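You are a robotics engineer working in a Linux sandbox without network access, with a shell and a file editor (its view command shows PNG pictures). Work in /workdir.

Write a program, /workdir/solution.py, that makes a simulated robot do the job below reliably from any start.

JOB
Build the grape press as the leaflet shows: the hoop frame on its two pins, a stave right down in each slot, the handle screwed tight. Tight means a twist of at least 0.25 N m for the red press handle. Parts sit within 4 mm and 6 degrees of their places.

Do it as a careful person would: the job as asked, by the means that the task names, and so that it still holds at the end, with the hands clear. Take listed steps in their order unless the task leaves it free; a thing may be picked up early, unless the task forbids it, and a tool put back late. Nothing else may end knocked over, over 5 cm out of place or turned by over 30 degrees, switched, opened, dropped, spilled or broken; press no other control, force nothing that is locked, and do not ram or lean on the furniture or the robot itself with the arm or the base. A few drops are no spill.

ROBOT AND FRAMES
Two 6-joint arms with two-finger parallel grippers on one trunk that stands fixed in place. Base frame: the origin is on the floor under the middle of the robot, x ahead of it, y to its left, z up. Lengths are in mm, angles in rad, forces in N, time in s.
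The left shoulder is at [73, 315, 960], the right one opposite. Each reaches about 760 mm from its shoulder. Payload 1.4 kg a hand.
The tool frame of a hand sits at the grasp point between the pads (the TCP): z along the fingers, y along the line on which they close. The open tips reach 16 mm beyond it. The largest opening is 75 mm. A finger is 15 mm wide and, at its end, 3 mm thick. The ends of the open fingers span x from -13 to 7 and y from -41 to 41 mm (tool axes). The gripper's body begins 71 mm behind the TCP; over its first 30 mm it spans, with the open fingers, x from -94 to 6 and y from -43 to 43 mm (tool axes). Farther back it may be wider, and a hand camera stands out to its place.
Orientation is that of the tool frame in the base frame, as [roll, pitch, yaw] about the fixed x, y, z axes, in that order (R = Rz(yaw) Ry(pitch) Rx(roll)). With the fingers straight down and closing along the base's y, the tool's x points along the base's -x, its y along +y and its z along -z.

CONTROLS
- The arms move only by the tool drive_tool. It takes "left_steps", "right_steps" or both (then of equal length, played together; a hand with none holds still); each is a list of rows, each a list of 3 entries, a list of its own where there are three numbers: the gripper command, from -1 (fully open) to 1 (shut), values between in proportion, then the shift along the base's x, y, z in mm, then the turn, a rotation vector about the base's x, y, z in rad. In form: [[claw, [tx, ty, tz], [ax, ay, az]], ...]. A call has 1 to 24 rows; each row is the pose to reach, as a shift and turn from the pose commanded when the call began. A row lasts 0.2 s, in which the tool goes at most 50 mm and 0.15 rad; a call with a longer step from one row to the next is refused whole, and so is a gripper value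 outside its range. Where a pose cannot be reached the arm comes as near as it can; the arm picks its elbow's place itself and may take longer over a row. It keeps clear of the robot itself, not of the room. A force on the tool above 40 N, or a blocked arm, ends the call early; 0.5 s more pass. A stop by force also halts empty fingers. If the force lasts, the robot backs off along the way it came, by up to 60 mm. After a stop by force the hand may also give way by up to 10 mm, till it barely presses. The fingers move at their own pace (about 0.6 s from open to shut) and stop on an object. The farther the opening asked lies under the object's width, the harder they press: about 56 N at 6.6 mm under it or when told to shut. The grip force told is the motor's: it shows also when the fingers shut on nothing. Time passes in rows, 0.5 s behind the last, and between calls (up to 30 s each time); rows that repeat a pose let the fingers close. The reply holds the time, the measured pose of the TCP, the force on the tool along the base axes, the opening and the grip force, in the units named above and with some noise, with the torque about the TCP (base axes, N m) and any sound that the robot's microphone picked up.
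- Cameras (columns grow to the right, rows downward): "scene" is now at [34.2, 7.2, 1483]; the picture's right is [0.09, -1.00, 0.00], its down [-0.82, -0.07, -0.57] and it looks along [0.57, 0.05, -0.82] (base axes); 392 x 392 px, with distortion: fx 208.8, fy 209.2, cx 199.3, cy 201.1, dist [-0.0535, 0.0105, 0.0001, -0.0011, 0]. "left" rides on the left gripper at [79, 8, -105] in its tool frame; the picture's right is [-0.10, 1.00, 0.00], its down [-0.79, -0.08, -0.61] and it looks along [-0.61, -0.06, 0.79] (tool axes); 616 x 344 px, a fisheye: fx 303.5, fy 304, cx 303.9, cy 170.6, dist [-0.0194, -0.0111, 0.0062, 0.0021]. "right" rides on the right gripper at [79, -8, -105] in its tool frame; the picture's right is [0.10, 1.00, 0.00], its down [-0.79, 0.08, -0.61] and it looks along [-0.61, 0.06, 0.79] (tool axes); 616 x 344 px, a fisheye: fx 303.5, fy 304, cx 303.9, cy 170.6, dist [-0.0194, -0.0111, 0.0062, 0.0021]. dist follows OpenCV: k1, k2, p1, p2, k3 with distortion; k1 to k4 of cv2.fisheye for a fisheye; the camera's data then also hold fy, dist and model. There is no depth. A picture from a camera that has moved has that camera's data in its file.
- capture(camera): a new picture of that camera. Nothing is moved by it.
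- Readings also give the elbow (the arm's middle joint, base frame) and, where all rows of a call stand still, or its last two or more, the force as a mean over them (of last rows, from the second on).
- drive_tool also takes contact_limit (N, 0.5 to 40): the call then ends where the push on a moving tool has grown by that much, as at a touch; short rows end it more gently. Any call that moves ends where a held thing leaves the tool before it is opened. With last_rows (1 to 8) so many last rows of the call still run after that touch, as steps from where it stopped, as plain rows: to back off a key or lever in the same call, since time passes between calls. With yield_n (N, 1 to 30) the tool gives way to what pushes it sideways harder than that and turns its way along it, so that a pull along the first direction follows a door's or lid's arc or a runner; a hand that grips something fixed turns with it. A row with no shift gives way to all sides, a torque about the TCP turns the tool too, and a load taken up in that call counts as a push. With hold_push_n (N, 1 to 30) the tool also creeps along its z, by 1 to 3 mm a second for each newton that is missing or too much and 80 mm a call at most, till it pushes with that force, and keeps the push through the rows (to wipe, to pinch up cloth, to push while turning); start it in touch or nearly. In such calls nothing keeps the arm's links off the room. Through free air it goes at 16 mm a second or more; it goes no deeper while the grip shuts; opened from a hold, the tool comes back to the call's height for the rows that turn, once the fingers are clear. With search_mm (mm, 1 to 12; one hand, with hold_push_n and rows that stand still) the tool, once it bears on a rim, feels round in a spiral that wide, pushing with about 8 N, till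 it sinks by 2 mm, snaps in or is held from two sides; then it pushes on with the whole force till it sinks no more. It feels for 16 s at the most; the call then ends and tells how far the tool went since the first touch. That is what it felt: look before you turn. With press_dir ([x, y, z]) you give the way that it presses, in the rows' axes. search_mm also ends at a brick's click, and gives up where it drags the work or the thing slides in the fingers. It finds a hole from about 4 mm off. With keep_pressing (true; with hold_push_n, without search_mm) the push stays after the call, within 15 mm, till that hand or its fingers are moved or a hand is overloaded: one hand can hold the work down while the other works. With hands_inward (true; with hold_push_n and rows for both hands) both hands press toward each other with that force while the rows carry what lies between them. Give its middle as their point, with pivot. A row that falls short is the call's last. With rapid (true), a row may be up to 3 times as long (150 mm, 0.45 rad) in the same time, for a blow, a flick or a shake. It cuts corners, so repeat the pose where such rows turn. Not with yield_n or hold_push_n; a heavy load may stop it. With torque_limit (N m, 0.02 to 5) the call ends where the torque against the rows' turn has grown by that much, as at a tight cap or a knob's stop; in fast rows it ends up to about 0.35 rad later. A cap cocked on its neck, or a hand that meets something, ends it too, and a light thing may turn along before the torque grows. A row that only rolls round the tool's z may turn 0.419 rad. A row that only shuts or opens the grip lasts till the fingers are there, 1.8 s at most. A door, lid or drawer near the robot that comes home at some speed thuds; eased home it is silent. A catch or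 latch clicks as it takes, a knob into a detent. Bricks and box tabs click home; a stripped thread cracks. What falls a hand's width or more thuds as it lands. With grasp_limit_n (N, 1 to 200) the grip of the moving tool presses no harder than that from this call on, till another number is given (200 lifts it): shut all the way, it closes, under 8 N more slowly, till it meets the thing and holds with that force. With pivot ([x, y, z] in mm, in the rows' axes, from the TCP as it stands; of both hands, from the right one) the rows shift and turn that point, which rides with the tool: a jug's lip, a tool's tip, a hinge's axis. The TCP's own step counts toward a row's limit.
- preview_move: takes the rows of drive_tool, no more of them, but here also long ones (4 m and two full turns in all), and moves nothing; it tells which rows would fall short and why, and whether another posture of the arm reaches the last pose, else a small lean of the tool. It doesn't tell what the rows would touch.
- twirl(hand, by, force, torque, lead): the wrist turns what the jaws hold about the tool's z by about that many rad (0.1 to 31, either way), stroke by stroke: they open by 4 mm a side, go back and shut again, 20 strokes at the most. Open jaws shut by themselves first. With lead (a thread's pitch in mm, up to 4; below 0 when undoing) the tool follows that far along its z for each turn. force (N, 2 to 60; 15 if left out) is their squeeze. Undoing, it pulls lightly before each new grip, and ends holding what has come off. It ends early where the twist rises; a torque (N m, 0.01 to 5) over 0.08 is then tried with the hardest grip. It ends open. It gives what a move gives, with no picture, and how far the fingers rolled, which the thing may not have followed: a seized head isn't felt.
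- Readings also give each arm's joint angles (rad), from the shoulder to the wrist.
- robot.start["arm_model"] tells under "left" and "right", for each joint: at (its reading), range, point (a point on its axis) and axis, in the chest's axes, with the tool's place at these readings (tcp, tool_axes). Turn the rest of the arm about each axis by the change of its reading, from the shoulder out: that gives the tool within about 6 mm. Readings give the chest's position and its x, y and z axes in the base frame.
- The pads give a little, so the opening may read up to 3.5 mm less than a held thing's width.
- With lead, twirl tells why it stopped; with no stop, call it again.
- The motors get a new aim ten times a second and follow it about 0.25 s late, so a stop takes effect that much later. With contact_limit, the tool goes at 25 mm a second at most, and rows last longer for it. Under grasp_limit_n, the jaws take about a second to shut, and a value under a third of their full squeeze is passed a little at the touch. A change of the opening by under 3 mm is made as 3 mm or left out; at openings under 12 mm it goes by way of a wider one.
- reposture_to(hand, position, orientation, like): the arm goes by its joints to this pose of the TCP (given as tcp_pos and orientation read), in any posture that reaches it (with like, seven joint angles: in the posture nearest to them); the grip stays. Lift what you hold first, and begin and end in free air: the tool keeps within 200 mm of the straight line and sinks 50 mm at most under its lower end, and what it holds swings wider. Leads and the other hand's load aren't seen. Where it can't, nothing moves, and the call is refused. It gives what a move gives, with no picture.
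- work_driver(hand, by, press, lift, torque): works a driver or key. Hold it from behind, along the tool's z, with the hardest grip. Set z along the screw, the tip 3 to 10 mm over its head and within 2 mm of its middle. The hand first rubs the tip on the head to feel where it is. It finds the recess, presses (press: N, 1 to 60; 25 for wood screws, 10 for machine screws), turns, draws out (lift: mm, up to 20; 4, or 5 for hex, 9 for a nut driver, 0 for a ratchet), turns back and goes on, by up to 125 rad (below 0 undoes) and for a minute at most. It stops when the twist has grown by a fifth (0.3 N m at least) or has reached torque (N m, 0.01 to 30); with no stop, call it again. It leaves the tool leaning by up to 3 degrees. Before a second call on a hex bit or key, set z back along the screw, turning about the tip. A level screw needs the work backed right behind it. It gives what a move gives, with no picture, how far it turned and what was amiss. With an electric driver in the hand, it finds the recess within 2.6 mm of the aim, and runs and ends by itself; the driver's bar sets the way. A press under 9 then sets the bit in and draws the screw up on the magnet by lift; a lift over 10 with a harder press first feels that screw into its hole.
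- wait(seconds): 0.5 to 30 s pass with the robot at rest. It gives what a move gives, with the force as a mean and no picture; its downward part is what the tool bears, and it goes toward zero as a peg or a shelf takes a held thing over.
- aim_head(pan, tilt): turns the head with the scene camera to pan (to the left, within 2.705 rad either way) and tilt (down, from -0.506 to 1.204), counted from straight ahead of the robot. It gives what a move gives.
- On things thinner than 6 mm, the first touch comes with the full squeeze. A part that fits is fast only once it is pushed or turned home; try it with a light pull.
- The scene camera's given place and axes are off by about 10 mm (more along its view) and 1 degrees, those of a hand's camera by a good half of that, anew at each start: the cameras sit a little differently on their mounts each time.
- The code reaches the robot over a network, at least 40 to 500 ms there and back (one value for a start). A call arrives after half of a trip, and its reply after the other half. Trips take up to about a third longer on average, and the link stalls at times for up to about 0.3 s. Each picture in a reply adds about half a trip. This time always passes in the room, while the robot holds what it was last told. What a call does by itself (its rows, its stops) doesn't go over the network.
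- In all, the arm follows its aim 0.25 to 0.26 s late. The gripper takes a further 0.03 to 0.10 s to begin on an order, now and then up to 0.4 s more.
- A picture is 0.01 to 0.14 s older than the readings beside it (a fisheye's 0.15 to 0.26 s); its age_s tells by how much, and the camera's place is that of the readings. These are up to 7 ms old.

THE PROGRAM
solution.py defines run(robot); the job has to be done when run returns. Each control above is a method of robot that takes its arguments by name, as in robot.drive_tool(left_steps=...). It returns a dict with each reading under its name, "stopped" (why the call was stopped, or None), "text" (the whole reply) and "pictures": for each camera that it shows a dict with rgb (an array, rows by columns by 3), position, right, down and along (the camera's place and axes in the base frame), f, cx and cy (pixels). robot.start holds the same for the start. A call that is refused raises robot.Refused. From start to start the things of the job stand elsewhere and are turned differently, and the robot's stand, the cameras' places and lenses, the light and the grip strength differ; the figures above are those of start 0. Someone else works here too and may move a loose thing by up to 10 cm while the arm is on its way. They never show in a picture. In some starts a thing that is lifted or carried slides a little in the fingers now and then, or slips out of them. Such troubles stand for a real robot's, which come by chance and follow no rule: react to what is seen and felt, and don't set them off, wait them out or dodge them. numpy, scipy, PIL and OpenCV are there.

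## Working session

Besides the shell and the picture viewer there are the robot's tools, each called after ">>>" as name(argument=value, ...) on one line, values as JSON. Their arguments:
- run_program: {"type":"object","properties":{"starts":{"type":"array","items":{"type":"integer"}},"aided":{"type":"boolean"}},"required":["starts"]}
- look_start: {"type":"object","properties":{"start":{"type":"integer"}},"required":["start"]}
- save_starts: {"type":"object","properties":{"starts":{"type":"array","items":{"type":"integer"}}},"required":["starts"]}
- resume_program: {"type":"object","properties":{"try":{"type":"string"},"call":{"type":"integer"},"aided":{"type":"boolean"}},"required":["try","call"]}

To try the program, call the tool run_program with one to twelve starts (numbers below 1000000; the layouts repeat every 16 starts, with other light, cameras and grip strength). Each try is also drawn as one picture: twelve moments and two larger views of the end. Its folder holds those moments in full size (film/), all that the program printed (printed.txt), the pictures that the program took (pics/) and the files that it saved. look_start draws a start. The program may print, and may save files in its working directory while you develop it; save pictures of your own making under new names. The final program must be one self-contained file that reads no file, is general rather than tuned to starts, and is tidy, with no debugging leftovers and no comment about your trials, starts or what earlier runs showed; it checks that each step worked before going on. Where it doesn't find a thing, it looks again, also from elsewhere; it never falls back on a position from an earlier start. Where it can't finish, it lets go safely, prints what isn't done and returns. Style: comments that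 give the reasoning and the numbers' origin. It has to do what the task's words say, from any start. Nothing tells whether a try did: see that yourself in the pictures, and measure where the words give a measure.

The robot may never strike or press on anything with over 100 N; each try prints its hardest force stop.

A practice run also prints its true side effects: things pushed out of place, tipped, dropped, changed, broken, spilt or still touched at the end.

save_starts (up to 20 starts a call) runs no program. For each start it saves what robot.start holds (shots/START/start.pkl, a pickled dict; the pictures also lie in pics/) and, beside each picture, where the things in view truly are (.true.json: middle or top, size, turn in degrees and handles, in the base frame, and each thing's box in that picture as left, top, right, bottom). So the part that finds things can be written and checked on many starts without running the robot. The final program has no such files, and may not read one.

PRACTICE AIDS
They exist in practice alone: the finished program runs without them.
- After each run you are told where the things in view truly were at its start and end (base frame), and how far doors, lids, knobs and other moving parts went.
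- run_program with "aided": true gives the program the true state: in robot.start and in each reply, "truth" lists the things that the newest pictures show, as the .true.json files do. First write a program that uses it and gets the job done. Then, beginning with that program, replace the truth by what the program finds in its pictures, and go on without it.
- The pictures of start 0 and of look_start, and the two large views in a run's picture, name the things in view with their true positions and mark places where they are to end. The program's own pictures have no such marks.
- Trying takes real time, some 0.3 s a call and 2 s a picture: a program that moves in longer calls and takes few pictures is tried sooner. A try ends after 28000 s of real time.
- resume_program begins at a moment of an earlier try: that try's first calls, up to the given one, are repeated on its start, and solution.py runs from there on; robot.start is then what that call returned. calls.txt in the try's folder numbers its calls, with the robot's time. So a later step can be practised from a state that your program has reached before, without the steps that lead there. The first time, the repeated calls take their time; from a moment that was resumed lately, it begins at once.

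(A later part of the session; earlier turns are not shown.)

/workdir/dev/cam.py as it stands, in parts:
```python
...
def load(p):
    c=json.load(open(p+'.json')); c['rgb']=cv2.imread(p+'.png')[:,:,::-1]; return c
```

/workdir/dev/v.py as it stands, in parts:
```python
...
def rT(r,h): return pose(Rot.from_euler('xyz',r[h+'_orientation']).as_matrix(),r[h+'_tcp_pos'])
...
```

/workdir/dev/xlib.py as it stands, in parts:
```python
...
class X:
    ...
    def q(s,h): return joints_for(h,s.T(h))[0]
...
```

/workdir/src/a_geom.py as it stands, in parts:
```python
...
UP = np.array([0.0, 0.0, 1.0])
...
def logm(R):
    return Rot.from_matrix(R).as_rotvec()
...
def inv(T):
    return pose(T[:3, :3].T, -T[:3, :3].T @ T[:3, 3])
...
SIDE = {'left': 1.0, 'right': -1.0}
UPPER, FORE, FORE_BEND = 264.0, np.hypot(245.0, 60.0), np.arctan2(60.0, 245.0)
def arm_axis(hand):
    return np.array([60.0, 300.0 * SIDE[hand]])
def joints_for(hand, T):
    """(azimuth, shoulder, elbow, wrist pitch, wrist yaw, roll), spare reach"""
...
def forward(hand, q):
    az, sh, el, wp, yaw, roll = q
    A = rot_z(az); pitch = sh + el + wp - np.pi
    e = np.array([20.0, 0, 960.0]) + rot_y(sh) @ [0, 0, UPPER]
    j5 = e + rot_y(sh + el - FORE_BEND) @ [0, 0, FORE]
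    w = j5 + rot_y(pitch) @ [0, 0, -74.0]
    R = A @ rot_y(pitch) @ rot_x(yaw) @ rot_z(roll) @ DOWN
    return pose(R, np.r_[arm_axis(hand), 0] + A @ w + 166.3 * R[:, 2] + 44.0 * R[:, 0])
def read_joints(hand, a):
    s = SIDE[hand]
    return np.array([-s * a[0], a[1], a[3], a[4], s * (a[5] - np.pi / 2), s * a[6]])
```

View /workdir/start0/pics/000_scene.png

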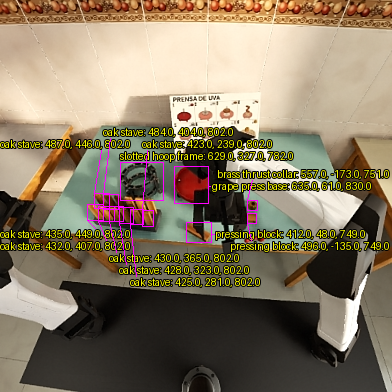

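```bash
cd /workdir; cat dev/ba.py dev/t3.py dev/t4.py; ls /tmp/items.pkl; python3 -c "
import pickle; print(pickle.load(open('dev/D.pkl','rb')))"; ls runs/008_start7 runs/008_start7/film; cat runs/008_start7/printed.txt | tail -50
```

```text
exec(open('dev/v.py').read())
def ba_step(items,D,names,build,sig0=2.0,objs=None):
    """items: (view, [(key,Body)], cam_prior(T0,sigma) or None, mute bodies). Schur-eliminates the cameras. objs: dict id(Body)->index for xy-yaw refinement"""
    S0=build(D); Ss=[build({**D,n:D[n]+1e-3}) for n in names]; n=len(names); no=3*len(objs or [])
    H=np.eye(n+no)/sig0**2; g=np.zeros(n+no); 
    if no: H[n:,n:]=np.diag(np.tile([1/.4**2,1/.4**2,1/.008**2],len(objs)))
    rs=[]
    for v,kb,prior,mute in items:
        Js=[];Ws=[];Gs=[]; allb=[b for k,b in kb]+mute
        for k,b in kb:
            eye=apply(inv(b.T),v.T[:3,3]); P0,T0=S0[k].edges_from(eye); Pv,_=visible_edges(v,b,allb)
            if not len(Pv): continue
            from scipy.spatial import cKDTree
            idx=cKDTree(P0).query(Pv)[1]; P=apply(b.T,P0[idx]); uv,nm=image_normals(v,P,T0[idx]@b.T[:3,:3].T)
            f,w=find_edges(v,uv,nm,3.); gaps=np.sum((f-uv[:,None])*nm[:,None],-1); w=w*np.exp(-.5*(gaps/SIG)**2)
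            tr=w.sum(1)/(w.sum(1)+.15); gap=(w*gaps).sum(1)/(w.sum(1)+1e-9)
            sl=np.stack([np.sum((v.project(P+0.1*e)-uv)*nm,1) for e in np.eye(3)],1)/.1
            J=np.zeros((len(P),6+n+no)); J[:,:6]=-np.c_[sl,np.cross(P-v.T[:3,3],sl)]
            for i,S in enumerate(Ss):
                P1,_=S[k].edges_from(eye)
                if P1.shape==P0.shape: J[:,6+i]=np.sum(((P1-P0)[idx]@b.T[:3,:3].T)*sl,1)/1e-3
            if objs and id(b) in objs:
                j=6+n+3*objs[id(b)]; J[:,j:j+2]=sl[:,:2]; J[:,j+2]=np.cross(P-b.T[:3,3],sl)[:,2]
            Js.append(J);Ws.append(tr);Gs.append(gap)
        if not Js: continue
        J,W,Gp=map(np.concatenate,(Js,Ws,Gs)); A=J.T@(J*W[:,None]); b=J.T@(W*Gp); rs.append(np.sqrt(np.sum(W*Gp**2)/W.sum()))
        A[:6,:6]+=np.eye(6)*1e-4
        if prior is not None:
            T0,sg=prior; A[:6,:6]+=np.diag(1/sg**2); b[:6]-=np.r_[v.T[:3,3]-T0[:3,3],logm(v.T[:3,:3]@T0[:3,:3].T)]/sg**2
        K=np.linalg.solve(A[:6,:6],np.c_[A[:6,6:],b[:6]]); H+=A[6:,6:]-A[6:,:6]@K[:,:-1]; g+=b[6:]-A[6:,:6]@K[:,-1]; v.K=K
    st=np.linalg.solve(H,g)
    for v,*_ in items:
        if hasattr(v,'K'): v.T=moved(v.T,v.K[:,-1]-v.K[:,:-1]@st)
    for i,nm in enumerate(names): D[nm]+=st[i]
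    return st,np.sqrt(np.diag(np.linalg.inv(H))),np.mean(rs)
SIG=1.2
exec(open('dev/ba.py').read())
import os
if os.path.exists('dev/D.pkl'): D.update(pickle.load(open('dev/D.pkl','rb')))
S=mk_all(D); grip=mk_grip(75.); items=[]; objs={}; allb=[]
for s in (7,13):
    L=pickle.load(open(f'runs/008_start{s}/log.pkl','rb'))
    kb=[(k,Body(S[k],T)) for k,T in truth_poses(L[-1]['truth'])]
    sc=View(L[-1]['pic']); n,lab,st_,cen=cv2.connectedComponentsWithStats((sc.stuff['red']>.5).astype(np.uint8))
    P=[sc.on_level(np.argwhere(lab==i)[:,::-1],752) for i in range(1,n) if st_[i,4]>20]; P=[p for p in P if p[:,1].mean()<-250 and p[:,0].mean()<500][0]
    e=np.linalg.eigh(np.cov(P[:,:2].T))[1][:,1]; hb=Body(S['handle'],pose(rot_z(np.arctan2(e[1],e[0])),[*P.mean(0)[:2],740])); first=True
    for h in SIDE:
        l=[l for l in L if l['cam']==h][0]; v=View(l['pic']); X0=inv(rT(l['read'],h))@v.given; v.T=X0.copy(); b=Body(grip,np.eye(4))
        search(v,[b],[],doubt(6,6,.6,.6)); fit(v,[b],doubt(6,6,.5,.5),3); X=v.T.copy(); print(s,h,X[:3,3]-X0[:3,3],b.match)
        for l in L:
            if l['cam']!=h or l['tag']=='fing': continue
            v=View(l['pic'],rT(l['read'],h)@X); v.l=l; v.X=X; v.s=s; v.h=h
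            bs=[b for k,b in kb]; g=Body(grip,v.T@inv(X),mute=True)
            v.sc=search(v,bs+[g],[],doubt(8,8,3,3)); g.T=v.T@inv(X); fit(v,bs+[g],doubt(10,10,3,3),6); g.T=v.T@inv(X)
            if l['tag']=='parts' and first and v.inside(v.project(hb.T[:3,3]),50) and len(visible_edges(v,hb,[g])[0])>110:
                search(v,[hb,g],[hb],doubt(15,0,0,8)); hb.doubt=doubt(5,0,0,5); fit(v,[hb,g]); hb.doubt=None; print('handle',hb.T[:3,3],hb.match); first=False; kb.append(('handle',hb))
            items.append((v,kb,None,[g]))
    for k,b in kb: objs[id(b)]=len(objs); allb.append((k,b))
for v,*_ in items:
    T=v.T@inv(v.X); R=rT(v.l['read'],v.h); print(v.s,v.h,v.l['tag'],round(v.sc,2),T[:3,3]-R[:3,3],np.degrees(logm(T[:3,:3]@R[:3,:3].T))) if items.index([i for i in items if i[0] is v][0])%5==0 else 0
[setattr(v,a,None) for v,*_ in items for a in ("stuff","colour","soft")]; pickle.dump((items,allb),open("/tmp/items.pkl","wb"))
grid([draw(v,[b for k,b in kb]+m,1.5 and 2)[::1,::1] for v,kb,_,m in [items[i] for i in (3,15,42,45)]],2)
im=cv2.imread('dev/m.png'); cv2.imwrite('dev/m.png',cv2.resize(im,None,fx=.78,fy=.78,interpolation=cv2.INTER_AREA))
exec(open('dev/ba.py').read())
items,allb=pickle.load(open('/tmp/items.pkl','rb'))
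objs={id(b):i for i,(k,b) in enumerate(allb)}
D.update(pan_low=28,sp_low=28,floor=32,sp_top=44,pin_sh=46,pin_top=51,pan_ri=108,rk_h=32,rk_l=133,rk_w=44)
import os
if os.path.exists('dev/D.pkl'): D.update(pickle.load(open('dev/D.pkl','rb')))
names=[k for k in D if k not in('s_z','s_out','p_top')]
for it in range(int(sys.argv[1])):
    SIG=[1.6,1.4,1.2,1.0][it] if it<4 else 0.8
    S=mk_all(D)
    for k,b in allb: b.shape=S[k]
    its=[]
    for v,kb,p,m in items:
        m[0].T=v.T@inv(v.X); its.append((v,[(k,b) for k,b in kb if np.linalg.norm(b.T[:3,3]-v.T[:3,3])<520],p,m))
    st,sd,r=ba_step(its,D,names,mk_all,objs=objs)
    for i,(k,b) in enumerate(allb):
        d=st[len(names)+3*i:][:3]; b.T=moved(b.T,np.r_[d[:2],0,0,0,d[2]])
    print(r,flush=True)
print(', '.join(f'{k}={D[k]:.1f}({s:.1f})' for k,s in zip(names,sd)))
pickle.dump(D,open('dev/D.pkl','wb')); pickle.dump((items,allb),open('/tmp/items.pkl','wb'))
S=mk_all(D)
for k,b in allb: b.shape=S[k]; b.match=1
grid([draw(v,[b for k,b in kb]+m,2) for v,kb,_,m in [items[i] for i in (1,21,47,52)]],2)
im=cv2.imread('dev/m.png'); cv2.imwrite('dev/m.png',cv2.resize(im,None,fx=.78,fy=.78,interpolation=cv2.INTER_AREA))
/tmp/items.pkl
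{'pan_r': np.float64(112.04327828290587), 'pan_ri': np.float64(112.11593179237315), 'pan_top': np.float64(47.0507690238471), 'pan_low': np.float64(26.652364309669903), 'floor': np.float64(35.304905798823896), 'sp_w': np.float64(16.52487029713033), 'sp_top': np.float64(47.19779282914879), 'sp_low': np.float64(30.326321816995325), 'sp_wi': np.float64(16.688939159471886), 'pin_at': np.float64(91.53624736685357), 'pin_r': np.float64(4.044127749387811), 'pin_sh': np.float64(47.09410185828658), 'pin_top': np.float64(53.03086515768351), 'spin_r': np.float64(6.777589921297113), 'spin_sh': np.float64(172.58961232508383), 'spin_rt': np.float64(5.252334920839329), 'f_in': np.float64(59.85341413041619), 'f_out': np.float64(76.12805284208528), 'f_up': np.float64(66.14024963858172), 'f_low': np.float64(17.5209855832986), 's_in': np.float64(62.24540710154802), 's_out': 73.5, 's_w': np.float64(13.618259489990598), 's_z': 81.5, 'p_w': np.float64(6.001545210610723), 'p_top': 81.0, 'lug_r': np.float64(11.134819762749158), 'lug_h': np.float64(4.2731884501965975), 'lug_z': np.float64(4.972768670510863), 'lug_at': np.float64(91.67621998639139), 'st_t': np.float64(3.4380907108987753), 'st_hub': np.float64(15.759505632928972), 'st_hole': np.float64(7.25579502416353), 'bo_t': np.float64(15.449040503207849), 'bo_hub': np.float64(19.905603996519726), 'bo_hole': np.float64(7.693595657499351), 'bl_hole': np.float64(7.709467166320068), 'co_top': np.float64(15.634859120494133), 'co_hole': np.float64(7.673099738183893), 'ha_r': np.float64(15.526270552901007), 'ha_h': np.float64(25.14327976184496), 'ha_hole': np.float64(7.099721607284479), 'ha_arm': np.float64(5.335506548336373), 'ha_z': np.float64(15.438181917987883), 'ha_len': np.float64(55.85516673789562), 'ha_ball': np.float64(7.874706747806146), 'rk_l':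 np.float64(130.8070691234927), 'rk_w': np.float64(45.282125385054684), 'rk_h': np.float64(30.208682156627667), 'stv_ch': np.float64(-0.11048549104184263), 'stv_cz': np.float64(0.2910214821009402)}
runs/008_start7:
calls.txt
film
film.png
log.pkl
pics
printed.txt
solution.py

runs/008_start7/film:
00_0s.png
01_17s.png
02_29s.png
03_46s.png
04_64s.png
05_80s.png
06_90s.png
07_109s.png
08_132s.png
09_158s.png
10_178s.png
11_191s.png
```

```bash
cd /workdir; cat dev/plot.py; cat > dev/t5.py <<'E'
exec(open('dev/ba.py').read())
items,allb=pickle.load(open('/tmp/items.pkl','rb'))
rec=[]
for v,kb,_,m in items:
    T=v.T@inv(v.X); R=rT(v.l['read'],v.h)
    rec.append(dict(s=v.s,h=v.h,tag=v.l['tag'],T=T,R=R,C=v.T,X=v.X,q=joints_for(v.h,R)[0],qr=read_joints(v.h,v.l['read'][v.h+'_joint angles']),F=v.l['read'][v.h+'_force'],M=v.l['read'][v.h+'_wrist_torque'],sc=v.sc,given=v.given))
pickle.dump(rec,open('dev/rec.pkl','wb'))
for r in rec:
    dq=joints_for(r['h'],r['T'])[0]-r['q']
    print(r['s'],r['h'][0],r['tag'][:4],'%.2f'%r['sc'],r['q'],'dq',np.round(dq*1e3),'dp',np.round(r['T'][:3,3]-r['R'][:3,3],1),np.round(np.degrees(logm(r['R'][:3,:3].T@r['T'][:3,:3])),1))
E
python3 dev/t5.py
```

```text
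import cv2,numpy as np
COL=[(255,0,0),(0,0,255),(0,150,0),(0,150,200),(200,0,200),(0,0,0)]
def panel(series,title='',w=320,h=260,xl=None,yl=None,line=False):
    im=np.full((h,w,3),255,np.uint8)
    X=np.concatenate([np.asarray(s[0],float) for s in series]);Y=np.concatenate([np.asarray(s[1],float) for s in series])
    xl=xl or (X.min(),X.max()+1e-9); yl=yl or (Y.min(),Y.max()+1e-9)
    f=lambda x,y:(int(10+(x-xl[0])/(xl[1]-xl[0])*(w-20)),int(h-20-(y-yl[0])/(yl[1]-yl[0])*(h-40)))
    cv2.line(im,f(xl[0],0),f(xl[1],0),(200,200,200)); cv2.line(im,f(0,yl[0]),f(0,yl[1]),(200,200,200))
    for k,s in enumerate(series):
        pts=[f(a,b) for a,b in zip(s[0],s[1])]
        for p in pts: cv2.circle(im,p,2,COL[k%6],-1)
        if line: cv2.polylines(im,[np.array(pts)],False,COL[k%6])
    cv2.putText(im,f'{title} y[{yl[0]:.3g},{yl[1]:.3g}]',(2,12),0,0.4,(0,0,0)); cv2.putText(im,f'x[{xl[0]:.3g},{xl[1]:.3g}]',(2,h-4),0,0.4,(0,0,0))
    cv2.rectangle(im,(0,0),(w-1,h-1),(0,0,0)); return im
def grid(ims,cols,fn='dev/m.png'):
    ims=list(ims)
    while len(ims)%cols: ims.append(ims[0]*0)
    cv2.imwrite(fn,np.vstack([np.hstack(ims[i:i+cols]) for i in range(0,len(ims),cols)]))
7 l fram 0.44 [ 0.21  0.85  0.95  1.42 -0.25 -1.  ] dq [ 10. -11.   3. -14.   3.  -0.] dp [2.3 5.4 3.5] [-1.2 -0.6 -0.2]
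7 l fram 0.47 [ 0.22  0.42  1.44  1.13 -0.23 -0.92] dq [  8. -15.  -2.  -1.  -1.  -1.] dp [0.3 3.1 6.1] [-0.9 -0.6 -0.1]
7 l fram 0.47 [ 0.28 -0.15  2.43  0.22 -0.29 -0.47] dq [ 13. -42.   9.  17.  -9.  -2.] dp [-4.1  1.6  7.7] [-0.4 -1.  -0.2]
7 l fram 0.53 [ 0.14  0.35  1.69  0.91 -0.06 -0.36] dq [ 11. -30.  19. -15.  -5.   2.] dp [-1.2  2.9  5.6] [-0.4 -1.5 -0.6]
7 l fram 0.61 [ 0.25  0.47  1.48  1.   -0.22 -0.06] dq [ 12. -29.  22. -18. -11.  -7.] dp [-1.3  2.9  5.3] [ 0.4 -1.5  0.1]
7 l fram 0.53 [ 0.22  0.66  1.07  1.42 -0.16  0.08] dq [ 15. -31.  28. -25.  -8.  -4.] dp [-0.6  4.8  4.8] [ 0.6 -1.7 -0.4]
7 l fram 0.56 [0.09 0.09 2.08 0.5  0.06 0.54] dq [ 12. -38.  21. -10. -12.   0.] dp [-2.4  1.9  6.9] [ 1.1 -1.1 -0.7]
7 l fram 0.41 [ 0.32  0.85  0.88  1.46 -0.25  0.6 ] dq [ 10. -35.  44. -39.  -9.  -5.] dp [0.3 3.4 4. ] [ 1.5 -1.2  0.1]
7 l fram 0.47 [ 0.29  0.63  1.25  1.25 -0.23  0.89] dq [ 14. -32.  31. -30.  -7.  -3.] dp [-0.5  4.6  4.7] [ 1.7 -0.9 -0.2]
7 l fram 0.42 [ 0.17  0.63  1.17  1.29 -0.04  0.93] dq [  9. -33.  32. -30.  -7.   1.] dp [0.3 2.7 5.3] [ 1.7 -0.8 -0.5]
7 l fram 0.45 [ 0.2   0.37  1.67  0.93 -0.16  1.1 ] dq [  6. -33.  26. -23.  -7.  -1.] dp [-1.   1.1  5.9] [ 1.7 -0.5 -0. ]
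7 l fram 0.49 [-0.12  0.29  1.74  0.9   0.29  1.23] dq [  2. -35.  24. -21.  -7.   8.] dp [-0.4 -0.5  6.4] [ 1.7 -0.2 -1.1]
7 l base 0.61 [-0.3   0.12  1.76  1.   -0.39 -1.19] dq [  1. -28.  11.  -8.  11.  17.] dp [-1.1  2.3  6.1] [-1.5  0.1 -0.5]
7 l base 0.68 [-0.51  0.42  1.27  1.33 -0.15 -0.88] dq [ -9. -13.  -0.  -8.  11.  21.] dp [-0.1 -2.3  5. ] [-1.3 -0.3 -0.5]
7 l base 0.62 [-0.3   0.35  1.47  1.22 -0.37 -0.64] dq [ -7. -18.   5.  -9.  10.  13.] dp [-0.3 -1.4  4.5] [-1.  -0.5  0.1]
7 l base 0.66 [-0.57  0.51  1.23  1.35 -0.06 -0.46] dq [-11. -13.   4. -11.  11.  22.] dp [-0.3 -3.3  3.8] [-1.  -0.8 -0.6]
7 l base 0.63 [-0.68  0.39  1.39  1.21  0.08 -0.07] dq [-12. -12.   2.  -8.   9.  23.] dp [-1.3 -3.8  3.8] [-0.5 -1.1 -0.7]
7 l base 0.59 [-0.46  0.28  1.53  1.1  -0.19  0.01] dq [-12. -20.   7.  -9.  10.  16.] dp [-1.6 -3.   4.7] [-0.4 -1.1  0. ]
7 l base 0.59 [-0.47 -0.01  1.89  0.86 -0.16  0.12] dq [ -6. -28.  12.  -9.   7.  13.] dp [-1.8 -0.5  5.2] [-0.1 -1.4 -0.2]
7 l base 0.63 [-0.71  0.31  1.48  1.15  0.13  0.15] dq [-13. -16.   8. -12.   8.  24.] dp [-2.2 -4.1  3.5] [-0.1 -1.3 -0.8]
7 l base 0.54 [-0.73  0.43  1.36  1.27  0.14  0.95] dq [-12. -17.  10. -16.   7.  22.] dp [-1.1 -4.4  3.5] [ 1.  -1.1 -0.8]
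7 l base 0.56 [-0.67  0.51  1.18  1.4   0.08  1.01] dq [-15. -17.  11. -19.   6.  21.] dp [-1.6 -5.8  3.5] [ 1.1 -1.  -0.4]
7 l base 0.47 [-0.72  0.17  1.69  1.02  0.14  1.18] dq [-13. -21.  10. -12.   6.  22.] dp [-1.9 -3.6  5.1] [ 1.3 -0.7 -0.7]
7 l base 0.53 [-0.55  0.34  1.46  1.17 -0.01  1.21] dq [-13. -25.  17. -21.   7.  17.] dp [-1.7 -4.   4.9] [ 1.5 -0.8 -0.2]
7 r base 0.56 [ 0.86  0.72  0.87  1.41 -0.1  -1.15] dq [ -14.   64. -102.  102.  -19.   36.] dp [  3.4 -11.9  -3.2] [ 3.9  0.5 -1.6]
7 r base 0.46 [ 0.99  0.54  1.15  1.24 -0.29 -0.92] dq [-17.  39. -49.  72. -12.  38.] dp [  3.8 -12.9  -4. ] [ 3.5  1.6 -2.3]
7 r base 0.40 [ 0.79  0.23  1.67  0.8  -0.01 -0.29] dq [-12.  30. -34.  67. -14.  39.] dp [  0.8 -11.3  -4.9] [ 2.   3.2 -1.7]
7 r base 0.45 [ 0.93  0.62  0.96  1.35 -0.19 -0.15] dq [-14.  51. -75.  86. -15.  35.] dp [  4.2 -11.3  -1.4] [ 1.5  3.5 -1.9]
7 r base 0.45 [ 0.95  0.51  1.21  1.19 -0.21 -0.12] dq [-15.  42. -54.  75. -15.  35.] dp [  4.2 -11.6  -2. ] [ 1.4  3.6 -2. ]
7 r base 0.53 [ 0.68  0.7   0.93  1.35  0.17 -0.09] dq [  -9.   74. -125.  118.  -22.   33.] dp [ 2.4 -9.3 -0.6] [ 1.6  3.6 -0.8]
7 r base 0.52 [0.68 0.65 0.98 1.33 0.19 0.7 ] dq [  -8.   69. -111.  108.  -23.   31.] dp [ 2.7 -8.6 -1.2] [-1.3  3.7 -0.6]
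7 r base 0.50 [0.72 0.48 1.2  1.24 0.09 0.8 ] dq [-13.  46. -67.  82. -16.  33.] dp [ 2.7 -9.7 -1.3] [-1.8  3.1 -0.9]
7 r base 0.55 [0.63 0.74 0.83 1.48 0.22 0.82] dq [  -6.   83. -144.  122.  -23.   29.] dp [ 2.1 -7.2  0.4] [-1.6  3.2 -0.7]
7 r base 0.49 [0.71 0.45 1.27 1.18 0.1  0.98] dq [-13.  43. -61.  80. -16.  34.] dp [ 2.3 -9.6 -2. ] [-2.4  2.8 -0.9]
7 r base 0.48 [0.65 0.51 1.21 1.19 0.22 1.1 ] dq [ -8.  47. -72.  86. -17.  33.] dp [ 1.3 -7.6 -1.6] [-2.5  2.4 -0.8]
7 r base 0.42 [0.66 0.42 1.38 1.06 0.21 1.22] dq [-18.  37. -49.  73. -12.  39.] dp [  2.7 -10.9  -3.9] [-2.8  1.9 -0.5]
7 r part 0.80 [-0.06  0.37  1.84  0.85  0.09 -1.15] dq [  5.  38. -61.  75. -15.  22.] dp [-2.  -1.1  1. ] [ 3.1  0.5 -1.3]
7 r part 0.70 [ 0.43  0.29  2.02  0.72 -0.53 -1.07] dq [-16.  29. -36.  51. -11.  39.] dp [-1.1 -9.   0.2] [ 2.6  0.7 -2.7]
7 r part 0.73 [ 0.25  0.17  2.19  0.49 -0.32 -0.73] dq [ -5.  30. -37.  54. -11.  31.] dp [-2.8 -5.3 -1.3] [ 2.3  1.6 -2.4]
7 r part 0.75 [ 0.27  0.38  2.03  0.54 -0.39 -0.64] dq [-11.  27. -42.  60. -11.  32.] dp [-1.8 -7.2  0.7] [ 2.1  1.7 -2.3]
7 r part 0.59 [ 0.2   0.43  1.67  1.04 -0.17  0.23] dq [ -2.  38. -61.  68. -13.  27.] dp [ 1.  -3.9  4.2] [ 0.1  2.7 -1.9]
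7 r part 0.61 [ 0.09  0.47  1.68  0.97 -0.04  0.3 ] dq [ -1.  38. -65.  74. -12.  26.] dp [ 0.4 -3.4  4.1] [-0.2  2.8 -1.6]
7 r part 0.60 [ 0.09  0.47  1.7   0.87 -0.    0.33] dq [ -4.  38. -63.  75. -12.  26.] dp [-0.5 -4.5  2.4] [-0.3  2.9 -1.3]
7 r part 0.60 [ 0.19  0.6   1.57  0.99 -0.12  0.55] dq [ -9.  34. -61.  68. -12.  29.] dp [ 1.5 -6.1  3.7] [-0.7  2.4 -1.4]
7 r part 0.52 [-0.11  0.56  1.69  0.92  0.26  0.62] dq [  1.  36. -65.  73. -11.  22.] dp [ 0.8 -2.2  3.3] [-0.9  2.3 -0.7]
7 r part 0.50 [-0.29  0.23  2.05  0.69  0.49  0.82] dq [  7.  33. -48.  63.  -9.  17.] dp [-0.7  0.4  0.5] [-1.6  2.1 -0. ]
7 r part 0.60 [-0.08  0.5   1.8   0.74  0.33  0.82] dq [ -5.  32. -58.  74.  -9.  24.] dp [-0.5 -4.   2. ] [-1.5  2.1 -0.2]
7 r part 0.64 [-0.06  0.64  1.41  1.23  0.18  0.88] dq [ -4.  47. -86.  80. -10.  23.] dp [ 2.8 -4.   4.5] [-1.4  1.8 -0.7]
7 r part 0.64 [-0.12  0.22  2.28  0.27  0.43  1.1 ] dq [ -0.  27. -41.  64.  -8.  24.] dp [-1.6 -1.7 -2.1] [-2.1  1.6 -0.2]
7 r part 0.71 [-0.06  0.21  2.22  0.42  0.31  1.24] dq [ -6.  29. -42.  63.  -9.  25.] dp [-1.6 -3.9 -1.4] [-2.3  1.4 -0.2]
13 l fram 0.49 [ 0.25  0.48  1.49  0.86 -0.36 -1.07] dq [ 19.  31. -61.  65. -29.  26.] dp [-1.5  3.   2.5] [ 1.9 -0.5 -3.2]
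13 l fram 0.51 [ 0.17  0.74  0.92  1.31 -0.23 -0.9 ] dq [  17.   63. -125.   96.  -26.   26.] dp [-0.4  2.9  3.7] [ 2.1  0.  -2.9]
13 l fram 0.52 [ 0.21  0.14  2.16  0.2  -0.26 -0.44] dq [ 13.  17. -34.  53. -27.  27.] dp [-2.1 -0.8 -0.3] [ 1.8  1.2 -2.7]
13 l fram 0.56 [ 0.1   0.65  1.25  1.06 -0.06 -0.35] dq [ 17.  40. -81.  77. -26.  23.] dp [-0.4  2.3  3.7] [ 1.9  1.4 -2.5]
13 l fram 0.56 [ 0.22  0.34  1.8   0.58 -0.27 -0.15] dq [ 12.  23. -44.  57. -26.  24.] dp [-1.2 -0.5  1.9] [ 1.4  1.6 -2.6]
13 l fram 0.59 [-0.02  0.77  1.06  1.14  0.12 -0.05] dq [ 15.  31. -66.  65. -24.  26.] dp [-1.7  1.6  2.8] [ 1.3  1.7 -2.1]
13 l fram 0.54 [ 0.19  0.8   0.93  1.21 -0.21 -0.04] dq [  12.   59. -118.   95.  -22.   25.] dp [0.1 0.8 4.2] [ 1.2  1.9 -2.5]
13 l fram 0.56 [ 0.18  0.73  1.11  1.07 -0.19  0.05] dq [ 14.  44. -86.  80. -22.  25.] dp [-0.8  2.   3.4] [ 0.9  2.1 -2.7]
13 l fram 0.55 [ 0.16  0.42  1.59  0.73 -0.15  0.15] dq [ 15.  25. -47.  59. -24.  24.] dp [-1.5  1.1  1.9] [ 0.7  2.1 -2.5]
13 l fram 0.54 [0.05 0.37 1.74 0.57 0.06 0.54] dq [ 18.  22. -40.  56. -31.  20.] dp [-1.8  1.6  0.3] [-0.   2.6 -1.9]
13 l fram 0.43 [ 0.14  0.65  1.22  1.09 -0.15  1.12] dq [  7.  44. -90.  88. -21.  26.] dp [ 0.9 -0.3  5. ] [-1.7  2.  -2.3]
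13 l fram 0.41 [-0.12  0.57  1.33  1.02  0.28  1.19] dq [ 12.  38. -71.  78. -27.  27.] dp [-0.7  0.5  1.2] [-2.   2.3 -1.5]
13 l base 0.64 [-0.29  0.68  0.9   1.33 -0.28 -0.89] dq [ 19.  40. -81.  75. -20.  24.] dp [-2.   5.3  2.8] [ 1.8  0.3 -3. ]
13 l base 0.68 [-0.24  0.83  0.69  1.48 -0.36 -0.56] dq [  15.   64. -128.   99.  -21.   23.] dp [-2.   3.2  4. ] [ 1.7  0.8 -2.8]
13 l base 0.67 [-0.48  0.34  1.54  0.82 -0.01 -0.29] dq [ 19.  13. -24.  47. -27.  19.] dp [-3.5  5.1 -0.8] [ 1.6  1.6 -2.2]
13 l base 0.61 [-0.33  0.62  1.01  1.25 -0.21 -0.1 ] dq [ 14.  37. -73.  74. -20.  19.] dp [-2.1  3.1  3.1] [ 1.1  1.9 -2.4]
13 l base 0.66 [-0.56  0.86  0.6   1.47  0.13  0.13] dq [  17.   70. -138.  106.  -22.   23.] dp [-1.9  4.9  1. ] [ 0.8  2.4 -2. ]
13 l base 0.64 [-0.58  0.84  0.66  1.46  0.19  0.69] dq [  19.   69. -133.  107.  -25.   22.] dp [-1.   5.1  1. ] [-0.7  2.8 -1.9]
13 l base 0.66 [-0.78  0.67  1.03  1.25  0.48  0.77] dq [ 16.  24. -41.  59. -25.  23.] dp [-2.   5.5 -1.3] [-0.9  2.7 -1. ]
13 l base 0.60 [-0.55  0.62  1.    1.3   0.09  0.8 ] dq [ 15.  36. -68.  75. -20.  20.] dp [-1.9  4.2  1.8] [-1.2  2.5 -1.8]
13 l base 0.60 [-0.55  0.59  1.06  1.25  0.09  0.98] dq [ 20.  36. -67.  77. -27.  18.] dp [-1.   5.4  1.6] [-1.5  2.6 -1.9]
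13 l base 0.59 [-0.61  0.67  0.96  1.29  0.22  1.09] dq [ 19.  38. -73.  79. -26.  21.] dp [-0.9  5.5  1.3] [-1.8  2.3 -1.8]
13 l base 0.53 [-0.56  0.61  1.09  1.19  0.14  1.15] dq [ 16.  33. -62.  74. -26.  19.] dp [-1.9  4.2  0.8] [-2.   2.2 -1.6]
13 l base 0.58 [-0.59  0.55  1.19  1.12  0.2   1.2 ] dq [ 19.  30. -54.  71. -28.  20.] dp [-1.3  5.5  0.2] [-2.2  2.2 -1.7]
13 r base 0.60 [ 0.73  0.91  0.51  1.39 -0.19 -1.04] dq [  17.  -63.  123. -108.  -15.  -56.] dp [ 0.8 11.   2.2] [-2.2 -1.8  2.8]
13 r base 0.61 [ 0.76  0.84  0.65  1.36 -0.15 -0.88] dq [  21.  -76.  132. -108.  -19.  -63.] dp [-2.9  9.8  3.7] [-2.  -2.5  2.9]
13 r base 0.59 [ 0.76  0.92  0.51  1.38 -0.21 -0.82] dq [  16.  -61.  119. -104.  -12.  -59.] dp [ 0.3 11.1  2.1] [-1.9 -2.1  3.1]
13 r base 0.44 [ 0.73  0.62  1.05  1.07 -0.13 -0.17] dq [ 32. -67.  92. -81. -28. -68.] dp [-8.8 10.1  7.4] [ 0.1 -3.6  2.7]
13 r base 0.46 [0.56 0.46 1.37 0.82 0.16 0.07] dq [ 24. -64.  69. -66. -28. -60.] dp [-6.6  6.9 10.7] [ 1.  -3.3  1.7]
13 r base 0.52 [0.58 0.68 0.91 1.15 0.12 0.08] dq [ 18. -84. 119. -99. -24. -60.] dp [-5.1  5.2  8.5] [ 1.1 -3.5  2.1]
13 r base 0.44 [ 0.67  0.61  1.06  1.04 -0.01  0.1 ] dq [ 24. -63.  82. -77. -26. -62.] dp [-6.1  8.   8.5] [ 1.1 -3.3  2.4]
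13 r base 0.48 [0.54 0.58 1.18 0.94 0.18 0.14] dq [ 19. -78. 103. -92. -23. -57.] dp [-6.1  5.2  8.8] [ 1.2 -3.5  1.7]
13 r base 0.48 [0.47 0.81 0.69 1.29 0.3  0.39] dq [  12.  -85.  142. -121.  -15.  -54.] dp [-1.1  5.8  4.8] [ 1.7 -2.9  1.4]
13 r base 0.50 [0.51 0.62 1.1  1.05 0.22 0.54] dq [ 15. -83. 111. -97. -21. -59.] dp [-5.5  3.5  8.8] [ 2.6 -2.8  1.8]
13 r base 0.44 [0.47 0.72 0.91 1.13 0.34 0.61] dq [  14.  -94.  138. -114.  -18.  -56.] dp [-5.4  3.8  8.4] [ 2.5 -2.6  1.2]
13 r base 0.48 [0.53 0.82 0.73 1.26 0.22 1.09] dq [   8.  -84.  143. -123.   -9.  -50.] dp [-1.1  3.5  5.1] [ 3.2 -1.4  1.7]
13 r part 0.73 [ 0.35  0.39  1.91  0.78 -0.51 -1.31] dq [ 10. -59.  59. -53.  -8. -62.] dp [0.3 2.9 6.5] [-2.8 -1.   4.6]
13 r part 0.73 [ 0.27  0.56  1.64  1.02 -0.37 -1.28] dq [  7. -67.  83. -83.  -4. -55.] dp [1.1 2.8 3.4] [-3.5 -1.2  4.2]
13 r part 0.75 [-0.06  0.54  1.63  1.03  0.11 -1.08] dq [ -9. -68.  75. -77.  -7. -36.] dp [ 1.8 -3.8  4.8] [-3.4 -2.2  2.2]
13 r part 0.61 [ 0.25  0.09  2.25  0.49 -0.26 -0.43] dq [  4. -81.  62. -51.  -8. -51.] dp [-1.6  1.5  8.2] [-1.4 -3.7  3.8]
13 r part 0.58 [ 0.18  0.06  2.26  0.43 -0.16 -0.12] dq [  2. -86.  63. -51.  -4. -44.] dp [-2.5  1.3  9.7] [-0.4 -4.2  3.1]
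13 r part 0.56 [-0.11  0.52  1.63  0.95  0.21 -0.  ] dq [-17. -72.  80. -78.  -1. -26.] dp [-0.6 -5.2  5.4] [ 0.1 -4.2  1.6]
13 r part 0.57 [-0.05  0.81  1.36  1.11  0.17  0.12] dq [ -16.  -76.  108. -107.   -4.  -32.] dp [ 0.4 -5.4  1.6] [ 0.6 -4.4  2. ]
13 r part 0.55 [-0.05  0.48  1.65  1.    0.15  0.15] dq [-15. -73.  78. -78.  -1. -32.] dp [-0.4 -3.8  4.8] [ 0.7 -4.2  2. ]
13 r part 0.56 [-0.12  0.53  1.53  1.12  0.24  0.52] dq [-17. -75.  85. -86.  -2. -27.] dp [-0.8 -5.1  4.1] [ 2.2 -3.8  1.4]
13 r part 0.45 [-0.17  0.24  2.25  0.3   0.4   0.56] dq [-29. -75.  67. -59.  11. -18.] dp [-3.2 -6.5  9.7] [ 2.1 -3.5  0.9]
13 r part 0.68 [ 0.23  0.49  1.62  1.04 -0.17  0.61] dq [ -0. -77.  88. -86.  -4. -48.] dp [-2.8  0.5  3.7] [ 2.5 -3.4  3.5]
13 r part 0.70 [ 0.24  0.5   1.7   0.95 -0.18  0.9 ] dq [ -1. -73.  84. -84.  -3. -48.] dp [-2.9 -0.3  4.5] [ 3.3 -2.5  3.6]
13 r part 0.44 [-0.38 -0.05  2.55  0.22  0.55  1.06] dq [-57. -79.  40.  -8.  32.  10.] dp [-5.7 -9.4 11.3] [ 3.1 -2.2  0.5]
13 r part 0.70 [-0.32  0.31  1.93  0.85  0.46  1.49] dq [-43. -61.  52. -51.  12.  -5.] dp [ -3.1 -12.    7.6] [ 4.1 -0.9  0.9]
```

```bash
cd /workdir; cat > dev/t6.py <<'E'
exec(open('dev/v.py').read())
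rec=pickle.load(open('dev/rec.pkl','rb'))
def jac(h,q):
    T=forward(h,q); J=np.zeros((6,6))
    for i in range(6):
        T1=forward(h,q+1e-5*np.eye(6)[i]); J[:3,i]=(T1[:3,3]-T[:3,3])/1e-5; J[3:,i]=logm(T1[:3,:3]@T[:3,:3].T)/1e-5
    return J
def ls(A,b,lam=1e-6):
    x=np.linalg.solve(A.T@A+lam*np.eye(A.shape[1]),A.T@b); return x,b-A@x
for s in (7,13):
  for h in SIDE:
    rr=[r for r in rec if r['s']==s and r['h']==h]
    Js=[jac(h,r['q']) for r in rr]; dp=np.array([r['T'][:3,3]-r['R'][:3,3] for r in rr]); dw=np.array([logm(r['T'][:3,:3]@r['R'][:3,:3].T) for r in rr])
    print('==',s,h,len(rr))
    # orientation: joints
    A=np.vstack([J[3:][:,[0,1,4,5]] for J in Js]); x,e=ls(A,dw.ravel()); print('ori joints',x*1e3,'rms',e.reshape(-1,3).std(0)*1e3)
    A=np.vstack([np.c_[J[3:][:,[0,1,4,5]],r['R'][:3,:2]] for J,r in zip(Js,rr)]); x,e=ls(A,dw.ravel()); print('ori joints+he',x*1e3,'rms',e.reshape(-1,3).std(0)*1e3)
    A=np.vstack([np.c_[J[3:][:,[0,1,4,5]],r['R'][:3,:2],np.eye(3)[:,:2]] for J,r in zip(Js,rr)]); x,e=ls(A,dw.ravel()); print('ori joints+he+base',x*1e3,'rms',e.reshape(-1,3).std(0)*1e3)
    A=np.vstack([np.c_[J[3:][:,[0,1,4,5]],r['R'][:3,:2],J[3:,1]*J[2,1]/500,J[3:,1]*J[2,3]/500,J[3:,0]*r['q'][0]] for J,r in zip(Js,rr)]); x,e=ls(A,dw.ravel()); print('ori joints+he+sag+az',x*1e3,'rms',e.reshape(-1,3).std(0)*1e3)
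    A=np.vstack([J[:3] for J in Js]); x,e=ls(A,dp.ravel()); print('pos joints',x*1e3,'rms',e.reshape(-1,3).std(0))
    A=np.vstack([np.c_[J[:3],np.eye(3)*1e3] for J in Js]); x,e=ls(A,dp.ravel(),1); print('pos joints+const',x*1e3,'rms',e.reshape(-1,3).std(0))
    A=np.vstack([np.c_[J[:3],np.eye(3)*1e3,r['R'][:3,:3]*1e3] for J,r in zip(Js,rr)]); x,e=ls(A,dp.ravel(),10); print('pos joints+const+tool',x*1e3,'rms',e.reshape(-1,3).std(0))
E
python3 dev/t6.py
```

```text
== 7 left 24
ori joints [ -1.05 -25.56   1.09  10.12] rms [6.31 4.15 3.56]
ori joints+he [  5.94 -27.67   4.17   3.65   5.05   4.8 ] rms [5.55 2.5  3.45]
ori joints+he+base [  0.52 -15.92  -0.9   10.15   4.4    5.57   3.51 -14.96] rms [1.89 2.32 3.42]
ori joints+he+sag+az [ 5.16 -7.57  3.88  4.03  4.61  4.54 28.26 -3.2  -2.02] rms [5.52 2.04 3.35]
pos joints [  8.6  -30.55  25.87 -27.39 -19.93  -1.95] rms [0.77 3.08 1.58]
pos joints+const [  1.03 -26.7   40.97 -75.11   0.28   2.4   -8.26   1.09   5.41] rms [0.51 1.08 0.66]
pos joints+const+tool [  1.75 -23.28  36.5  -72.    -0.87   0.    -7.97   0.95   4.71   0.7   -0.09  -0.93] rms [0.48 0.92 0.67]
== 7 right 26
ori joints [ -6.02  55.11 -13.27  28.76] rms [6.6  5.76 2.6 ]
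ori joints+he [ -1.36  55.83 -11.9   24.38   3.13  -0.35] rms [6.6 5.5 2.6]
ori joints+he+base [  7.29  64.43   4.98  12.42   3.11   1.11 -14.36 -17.49] rms [2.85 2.34 2.76]
ori joints+he+sag+az [ -3.9    4.1  -11.56  27.58   2.7    0.09 -70.24 -39.66  -1.67] rms [4.26 2.72 2.52]
pos joints [-26.17  29.3  -45.1   61.8   29.91  45.71] rms [1.8  2.45 1.88]
pos joints+const [13.73 15.96 15.65 28.85 -3.99  7.77 13.35 -6.94  9.67] rms [0.86 1.08 1.01]
pos joints+const+tool [14.47 19.02 13.25 32.03 -5.84  0.02 13.83 -6.54  7.37 -0.2  -0.44 -2.94] rms [0.74 1.02 0.93]
== 13 left 24
ori joints [ 22.23  39.32 -26.16  16.98] rms [3.3  3.93 2.63]
ori joints+he [  7.04  38.41 -28.69  31.17  -8.5   -1.25] rms [2.44 2.13 2.45]
ori joints+he+base [  4.83  40.49 -32.42  34.76  -8.23  -0.31   4.51  -3.93] rms [2.12 2.01 2.32]
ori joints+he+sag+az [  7.33  11.75 -28.29  31.04  -7.95  -0.92 -29.37 -21.7    0.49] rms [2.44 1.98 2.44]
pos joints [ 22.35  -0.91  -5.73  15.95 -48.17  -9.8 ] rms [1.31 1.46 1.05]
pos joints+const [  9.23 -12.05  17.15   5.82 -43.45  19.88   4.02   5.72   1.17] rms [0.43 1.08 0.89]
pos joints+const+tool [  8.38  -7.27  14.64   8.93 -42.16   0.04   5.36   5.81   2.1    1.06  -0.9   -0.9 ] rms [0.42 0.87 0.85]
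== 13 right 26
ori joints [-15.53 -66.75  -1.9  -29.64] rms [6.51 6.33 2.38]
ori joints+he [ -9.06 -65.01   0.49 -35.5    5.26  -2.49] rms [6.1  5.83 2.56]
ori joints+he+base [ -0.41 -52.86  15.26 -48.42   5.42  -0.49 -13.21 -19.87] rms [2.6  2.99 2.73]
ori joints+he+sag+az [-11.61 -91.8   -0.11 -33.35   3.92  -3.2  -33.49 -30.72   1.12] rms [4.4  2.51 2.52]
pos joints [ 29.07 -23.74  13.34 -12.85 -69.35 -61.41] rms [2.18 4.69 4.3 ]
pos joints+const [  1.02  26.58  -2.03 -74.93   4.29 -75.86 -16.44  -6.8   14.43] rms [1.87 1.17 1.73]
pos joints+const+tool [  4.79  26.     5.07 -80.81   1.02  -0.15 -14.6   -7.14  13.47   0.59   3.34  -2.85] rms [1.75 0.91 1.71]
```

```bash
cd /workdir; cat > dev/t7.py <<'E'
exec(open('dev/v.py').read())
rec=pickle.load(open('dev/rec.pkl','rb'))
def jac(h,q):
    T=forward(h,q); J=np.zeros((6,6))
    for i in range(6):
        T1=forward(h,q+1e-5*np.eye(6)[i]); J[:3,i]=(T1[:3,3]-T[:3,3])/1e-5; J[3:,i]=logm(T1[:3,:3]@T[:3,:3].T)/1e-5
    return J
def sk(v): return np.array([[0,-v[2],v[1]],[v[2],0,-v[0]],[-v[1],v[0],0]])
def feats(r):
    h=r['h']; q=r['q']; J=jac(h,q); R=r['R'][:3,:3]; p=r['R'][:3,3]; o=np.r_[arm_axis(h),960]
    F={}
    F['joint']=(J,np.ones(6)*.05)
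    F['baseT']=(np.r_[np.eye(3),np.zeros((3,3))],np.ones(3)*15)
    F['baseR']=(np.r_[-sk(p-o),np.eye(3)][:,:2],np.ones(2)*.02)
    F['toolT']=(np.r_[R,np.zeros((3,3))],np.ones(3)*2)
    F['toolR']=(np.r_[np.zeros((3,3)),R][:,:2],np.ones(2)*.007)
    a=np.sin(q[1]); b=np.sin(q[1]+q[2]-FORE_BEND); c=np.sin(q[1]+q[2]+q[3])
    F['sag']=(np.c_[J[:,1]*(a*.6+b*.4),J[:,2]*b,J[:,3]*c],np.ones(3)*.02)
    F['gain']=(J*q,np.ones(6)*.01)
    F['oriR']=(np.r_[np.zeros((3,3)),np.eye(3)],np.ones(3)*.02)
    F['orij']=(np.r_[np.zeros((3,4)),J[3:][:,[0,1,4,5]]],np.ones(4)*.05)
    e=np.array([np.cos(q[0]),np.sin(q[0]),0]); 
    F['len']=(np.r_[np.c_[e*a+UP*np.cos(q[1]),e*b+UP*np.cos(q[1]+q[2]-FORE_BEND),np.cross(UP,e)],np.zeros((3,3))],np.ones(3)*3)
    F['twist']=(np.r_[-sk(p-o)@e,e][:,None],np.ones(1)*.01)
    return F
W=np.array([1/.5]*3+[1/.003]*3)
import itertools
for names in (['joint','baseT'],['joint','baseT','toolR'],['joint','baseT','baseR','toolR'],['joint','baseT','baseR','toolR','toolT'],['joint','baseT','baseR','toolR','toolT','sag'],['joint','baseT','baseR','toolR','toolT','gain'],['joint','baseT','baseR','toolR','toolT','len'],['joint','baseT','baseR','toolR','toolT','orij'],['joint','baseT','baseR','toolR','toolT','oriR'],['joint','baseT','baseR','toolR','toolT','sag','gain','len']):
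  print('=====',names)
  for s in (7,13):
   for h in SIDE:
    rr=[r for r in rec if r['s']==s and r['h']==h]; Fs=[feats(r) for r in rr]
    y=np.concatenate([np.r_[r['T'][:3,3]-r['R'][:3,3],logm(r['T'][:3,:3]@r['R'][:3,:3].T)]*W for r in rr])
    sg=np.concatenate([Fs[0][n][1] for n in names]); A=np.vstack([np.hstack([F[n][0] for n in names])*W[:,None] for F in Fs])*sg
    x=np.linalg.solve(A.T@A+np.eye(len(sg)),A.T@y); e=(y-A@x).reshape(-1,6)/W; x=x*sg
    print(s,h[0],'rms',e[:,:3].std(0),np.round(e[:,3:].std(0)*1e3,1),' x',np.round(np.where(sg<1,x*1e3,x)).astype(int))
E
python3 dev/t7.py
```

```text
===== ['joint', 'baseT']
7 l rms [0.73 1.18 0.87] [6.5 4.1 3.6]  x [ -2   4  27 -57   1  11  -7   2  13]
7 r rms [0.97 1.02 1.18] [7.  6.2 2.6]  x [ 11  10   9  36 -15  12  12  -4   6]
13 l rms [0.66 1.15 1.05] [2.7 6.2 2.7]  x [  1  14   5  19 -22  36   5   6  10]
13 r rms [2.13 0.98 2.07] [6.5 6.3 2.4]  x [ -4  18  -9 -74  -4 -41 -20  -3   9]
===== ['joint', 'baseT', 'toolR']
7 l rms [0.73 1.16 0.84] [5.8 3.1 3.3]  x [ -2   1  28 -59   3  11  -7   2  12   3   6]
7 r rms [0.87 1.04 1.1 ] [7.1 5.4 2.5]  x [ 13  11  14  31 -11  10  13  -6   8   7   0]
13 l rms [0.44 1.16 1.01] [2.6 2.3 2.4]  x [  1  13  10  13 -29  37   5   8  10 -11  -1]
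13 r rms [2.04 1.03 1.97] [6.3 5.7 2.7]  x [ -1  19  -3 -78   1 -43 -19  -5  11   8  -5]
===== ['joint', 'baseT', 'baseR', 'toolR']
7 l rms [0.71 1.14 0.57] [2.  2.6 3.3]  x [ -1  14  27 -59   1  11  -7   2  12   2 -14   4   6]
7 r rms [0.92 1.06 0.63] [4.  3.7 2.3]  x [  7  10  13  38  -3  15  12  -4   4  -6 -12   4   2]
13 l rms [0.44 1.19 0.78] [2.3 2.1 2.2]  x [  2  14  12  14 -31  37   5   7  10   3  -4  -9   0]
13 r rms [1.88 1.22 1.5 ] [3.1 3.6 2.3]  x [ -5  18   5 -78  10 -43 -18  -4   8  -9 -17   4   0]
===== ['joint', 'baseT', 'baseR', 'toolR', 'toolT']
7 l rms [0.61 0.98 0.41] [1.9 2.5 3.3]  x [  0  16  15 -47   0  11  -7   1   6   2 -15   4   6   0   0  -3]
7 r rms [0.6  1.   0.59] [3.7 3.7 2.4]  x [  6  11  12  39  -3  15  13  -3   0  -6 -13   3   2   0   0  -4]
13 l rms [0.43 0.96 0.6 ] [2.2 2.  2.3]  x [  3  13   7  20 -32  36   7   6   7   4  -4  -9   0   1   1  -2]
13 r rms [1.64 0.87 1.54] [2.9 3.8 2.2]  x [ -4  20  10 -85  10 -44 -16  -4   7  -9 -18   4   0   0   1  -3]
===== ['joint', 'baseT', 'baseR', 'toolR', 'toolT', 'sag']
7 l rms [0.55 0.92 0.32] [2.1 2.3 3.4]  x [  0  20   8 -44   0  10  -7   1   6   2 -15   4   6   1   0  -2  -3   0  13]
7 r rms [0.42 0.94 0.47] [3.6 3.2 2.4]  x [  1  16   5  43  -3  20  11  -2   1  -7 -13   2   2   0   0  -2  -4  -3  25]
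13 l rms [0.43 0.91 0.45] [2.2 2.3 2.3]  x [  3  25   9  18 -32  36   6   7   8   4  -4  -9   0   1   1  -1 -12  -4   2]
13 r rms [1.73 0.94 1.24] [2.9 2.7 2.1]  x [ -5   5  33 -83   8 -43 -17  -4   7  -7 -15   4   0   1   1  -2  17 -27  10]
===== ['joint', 'baseT', 'baseR', 'toolR', 'toolT', 'gain']
7 l rms [0.58 0.9  0.28] [1.8 1.7 2.9]  x [  1  17 -18 -38  -1  10  -8   1   6   4 -16   4   6   1   0  -1  -1   9  12   2  -4  -2]
7 r rms [0.6  0.93 0.42] [3.2 3.7 2.2]  x [  8  14  -9  27   0  13  13  -4   2  -9 -15   3   1   0   0  -3  -2   5  12  13  -4  -1]
13 l rms [0.46 0.89 0.38] [1.7 1.8 2.1]  x [  4  13 -15  20 -34  36   6   6   7   6  -5  -8  -1   1   1   0   1   6  11   6  -6  -2]
13 r rms [1.43 1.02 0.95] [3.1 4.  3.9]  x [ -8 -14  11 -49   7 -42 -13  -3   2  -6 -15   4  -1   0   1  -1   9  24   0 -17  -5   1]
===== ['joint', 'baseT', 'baseR', 'toolR', 'toolT', 'len']
7 l rms [0.46 0.89 0.27] [1.9 2.4 3.4]  x [  1   8   6 -29   0   9  -8   0   0   2 -15   4   6   1   1  -1   5   1   1]
7 r rms [0.5  0.9  0.42] [3.1 3.2 2.5]  x [  4   1  18  45  -1  17  12  -3  -3  -9 -15   3   1   0   0  -2   3   2   0]
13 l rms [0.42 0.86 0.39] [2.2 2.  2.3]  x [  8   4   6  32 -33  32   5   6   2   5  -4  -7   0   1   1  -1   3   2  -1]
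13 r rms [1.62 0.85 1.01] [3.2 4.3 2.1]  x [ -9   7 -10 -52   9 -39 -19  -3  -6  -7 -15   3   0   1   1   0   9  -1   0]
===== ['joint', 'baseT', 'baseR', 'toolR', 'toolT', 'orij']
7 l rms [0.48 0.92 0.43] [2.  2.5 3.4]  x [  0  -3  29 -64   3   3  -8   1   4   0 -15   5   6   1   0  -2   2  23  -1   5]
7 r rms [0.54 0.9  0.55] [3.1 2.9 2.5]  x [  7 -15  32  21  -9  12  12  -2  -4 -10 -15   3   1   0   0  -3  -2  26   9   3]
13 l rms [0.42 0.88 0.49] [2.1 2.  2.3]  x [  5 -13  18   7 -32  18   6   5   0   5  -4  -8   0   1   0  -1   0  28   0  16]
13 r rms [1.63 0.82 1.52] [2.6 3.1 2.6]  x [ -5  13  11 -85   3 -38 -17  -3   4 -12 -20   5   0   0   1  -3   5   8  11 -10]
===== ['joint', 'baseT', 'baseR', 'toolR', 'toolT', 'oriR']
7 l rms [0.5  0.92 0.44] [1.9 2.4 3.4]  x [  2  18  25 -61   0  10  -8   1   4  -5 -33   4   6   1   0  -2   8  19  -1]
7 r rms [0.61 0.99 0.52] [3.1 2.5 2.7]  x [  4  14  17  31   3  14  12  -4   0  -2 -20   2   1   0   0  -3 -11   5   2]
13 l rms [0.42 0.9  0.54] [2.2 2.  2.3]  x [  5  15  13  11 -32  34   6   6   2   0 -22  -8   0   1   1  -1   4  19   0]
13 r rms [1.64 0.87 1.51] [2.7 3.4 2.4]  x [ -8  24  10 -88  12 -47 -18  -3   4  -9 -29   5   0   0   1  -3  -2  11   7]
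===== ['joint', 'baseT', 'baseR', 'toolR', 'toolT', 'sag', 'gain', 'len']
7 l rms [0.47 0.88 0.26] [1.7 1.7 2.9]  x [  1   9  -5 -32  -1  10  -9   0   2   2 -16   4   5   1   1   1   5   5  10  -2  -1   2   1  -8  -2   4   1   1]
7 r rms [0.39 0.91 0.28] [2.1 1.7 2.2]  x [  5   1  16  33  -1  18  10  -3   1  -8 -15   3  -1   0   0   0   7  -3  28  -4   1   1   7  -8  -1   2   3   0]
13 l rms [0.42 0.86 0.38] [1.6 1.8 2. ]  x [  8   7  -5  29 -34  32   5   6   3   5  -6  -7  -1   1   1   0   1   2   7  -2   2   3   2  -8  -2   3   2  -1]
13 r rms [1.12 0.93 0.6 ] [2.8 2.6 2. ]  x [ -8   1  55 -24   7 -38 -21  -3  -7  -4 -14   3  -2   1   1   1 -44  -2 -10  -3  24 -25 -32  -5  -1   9   5   0]
```

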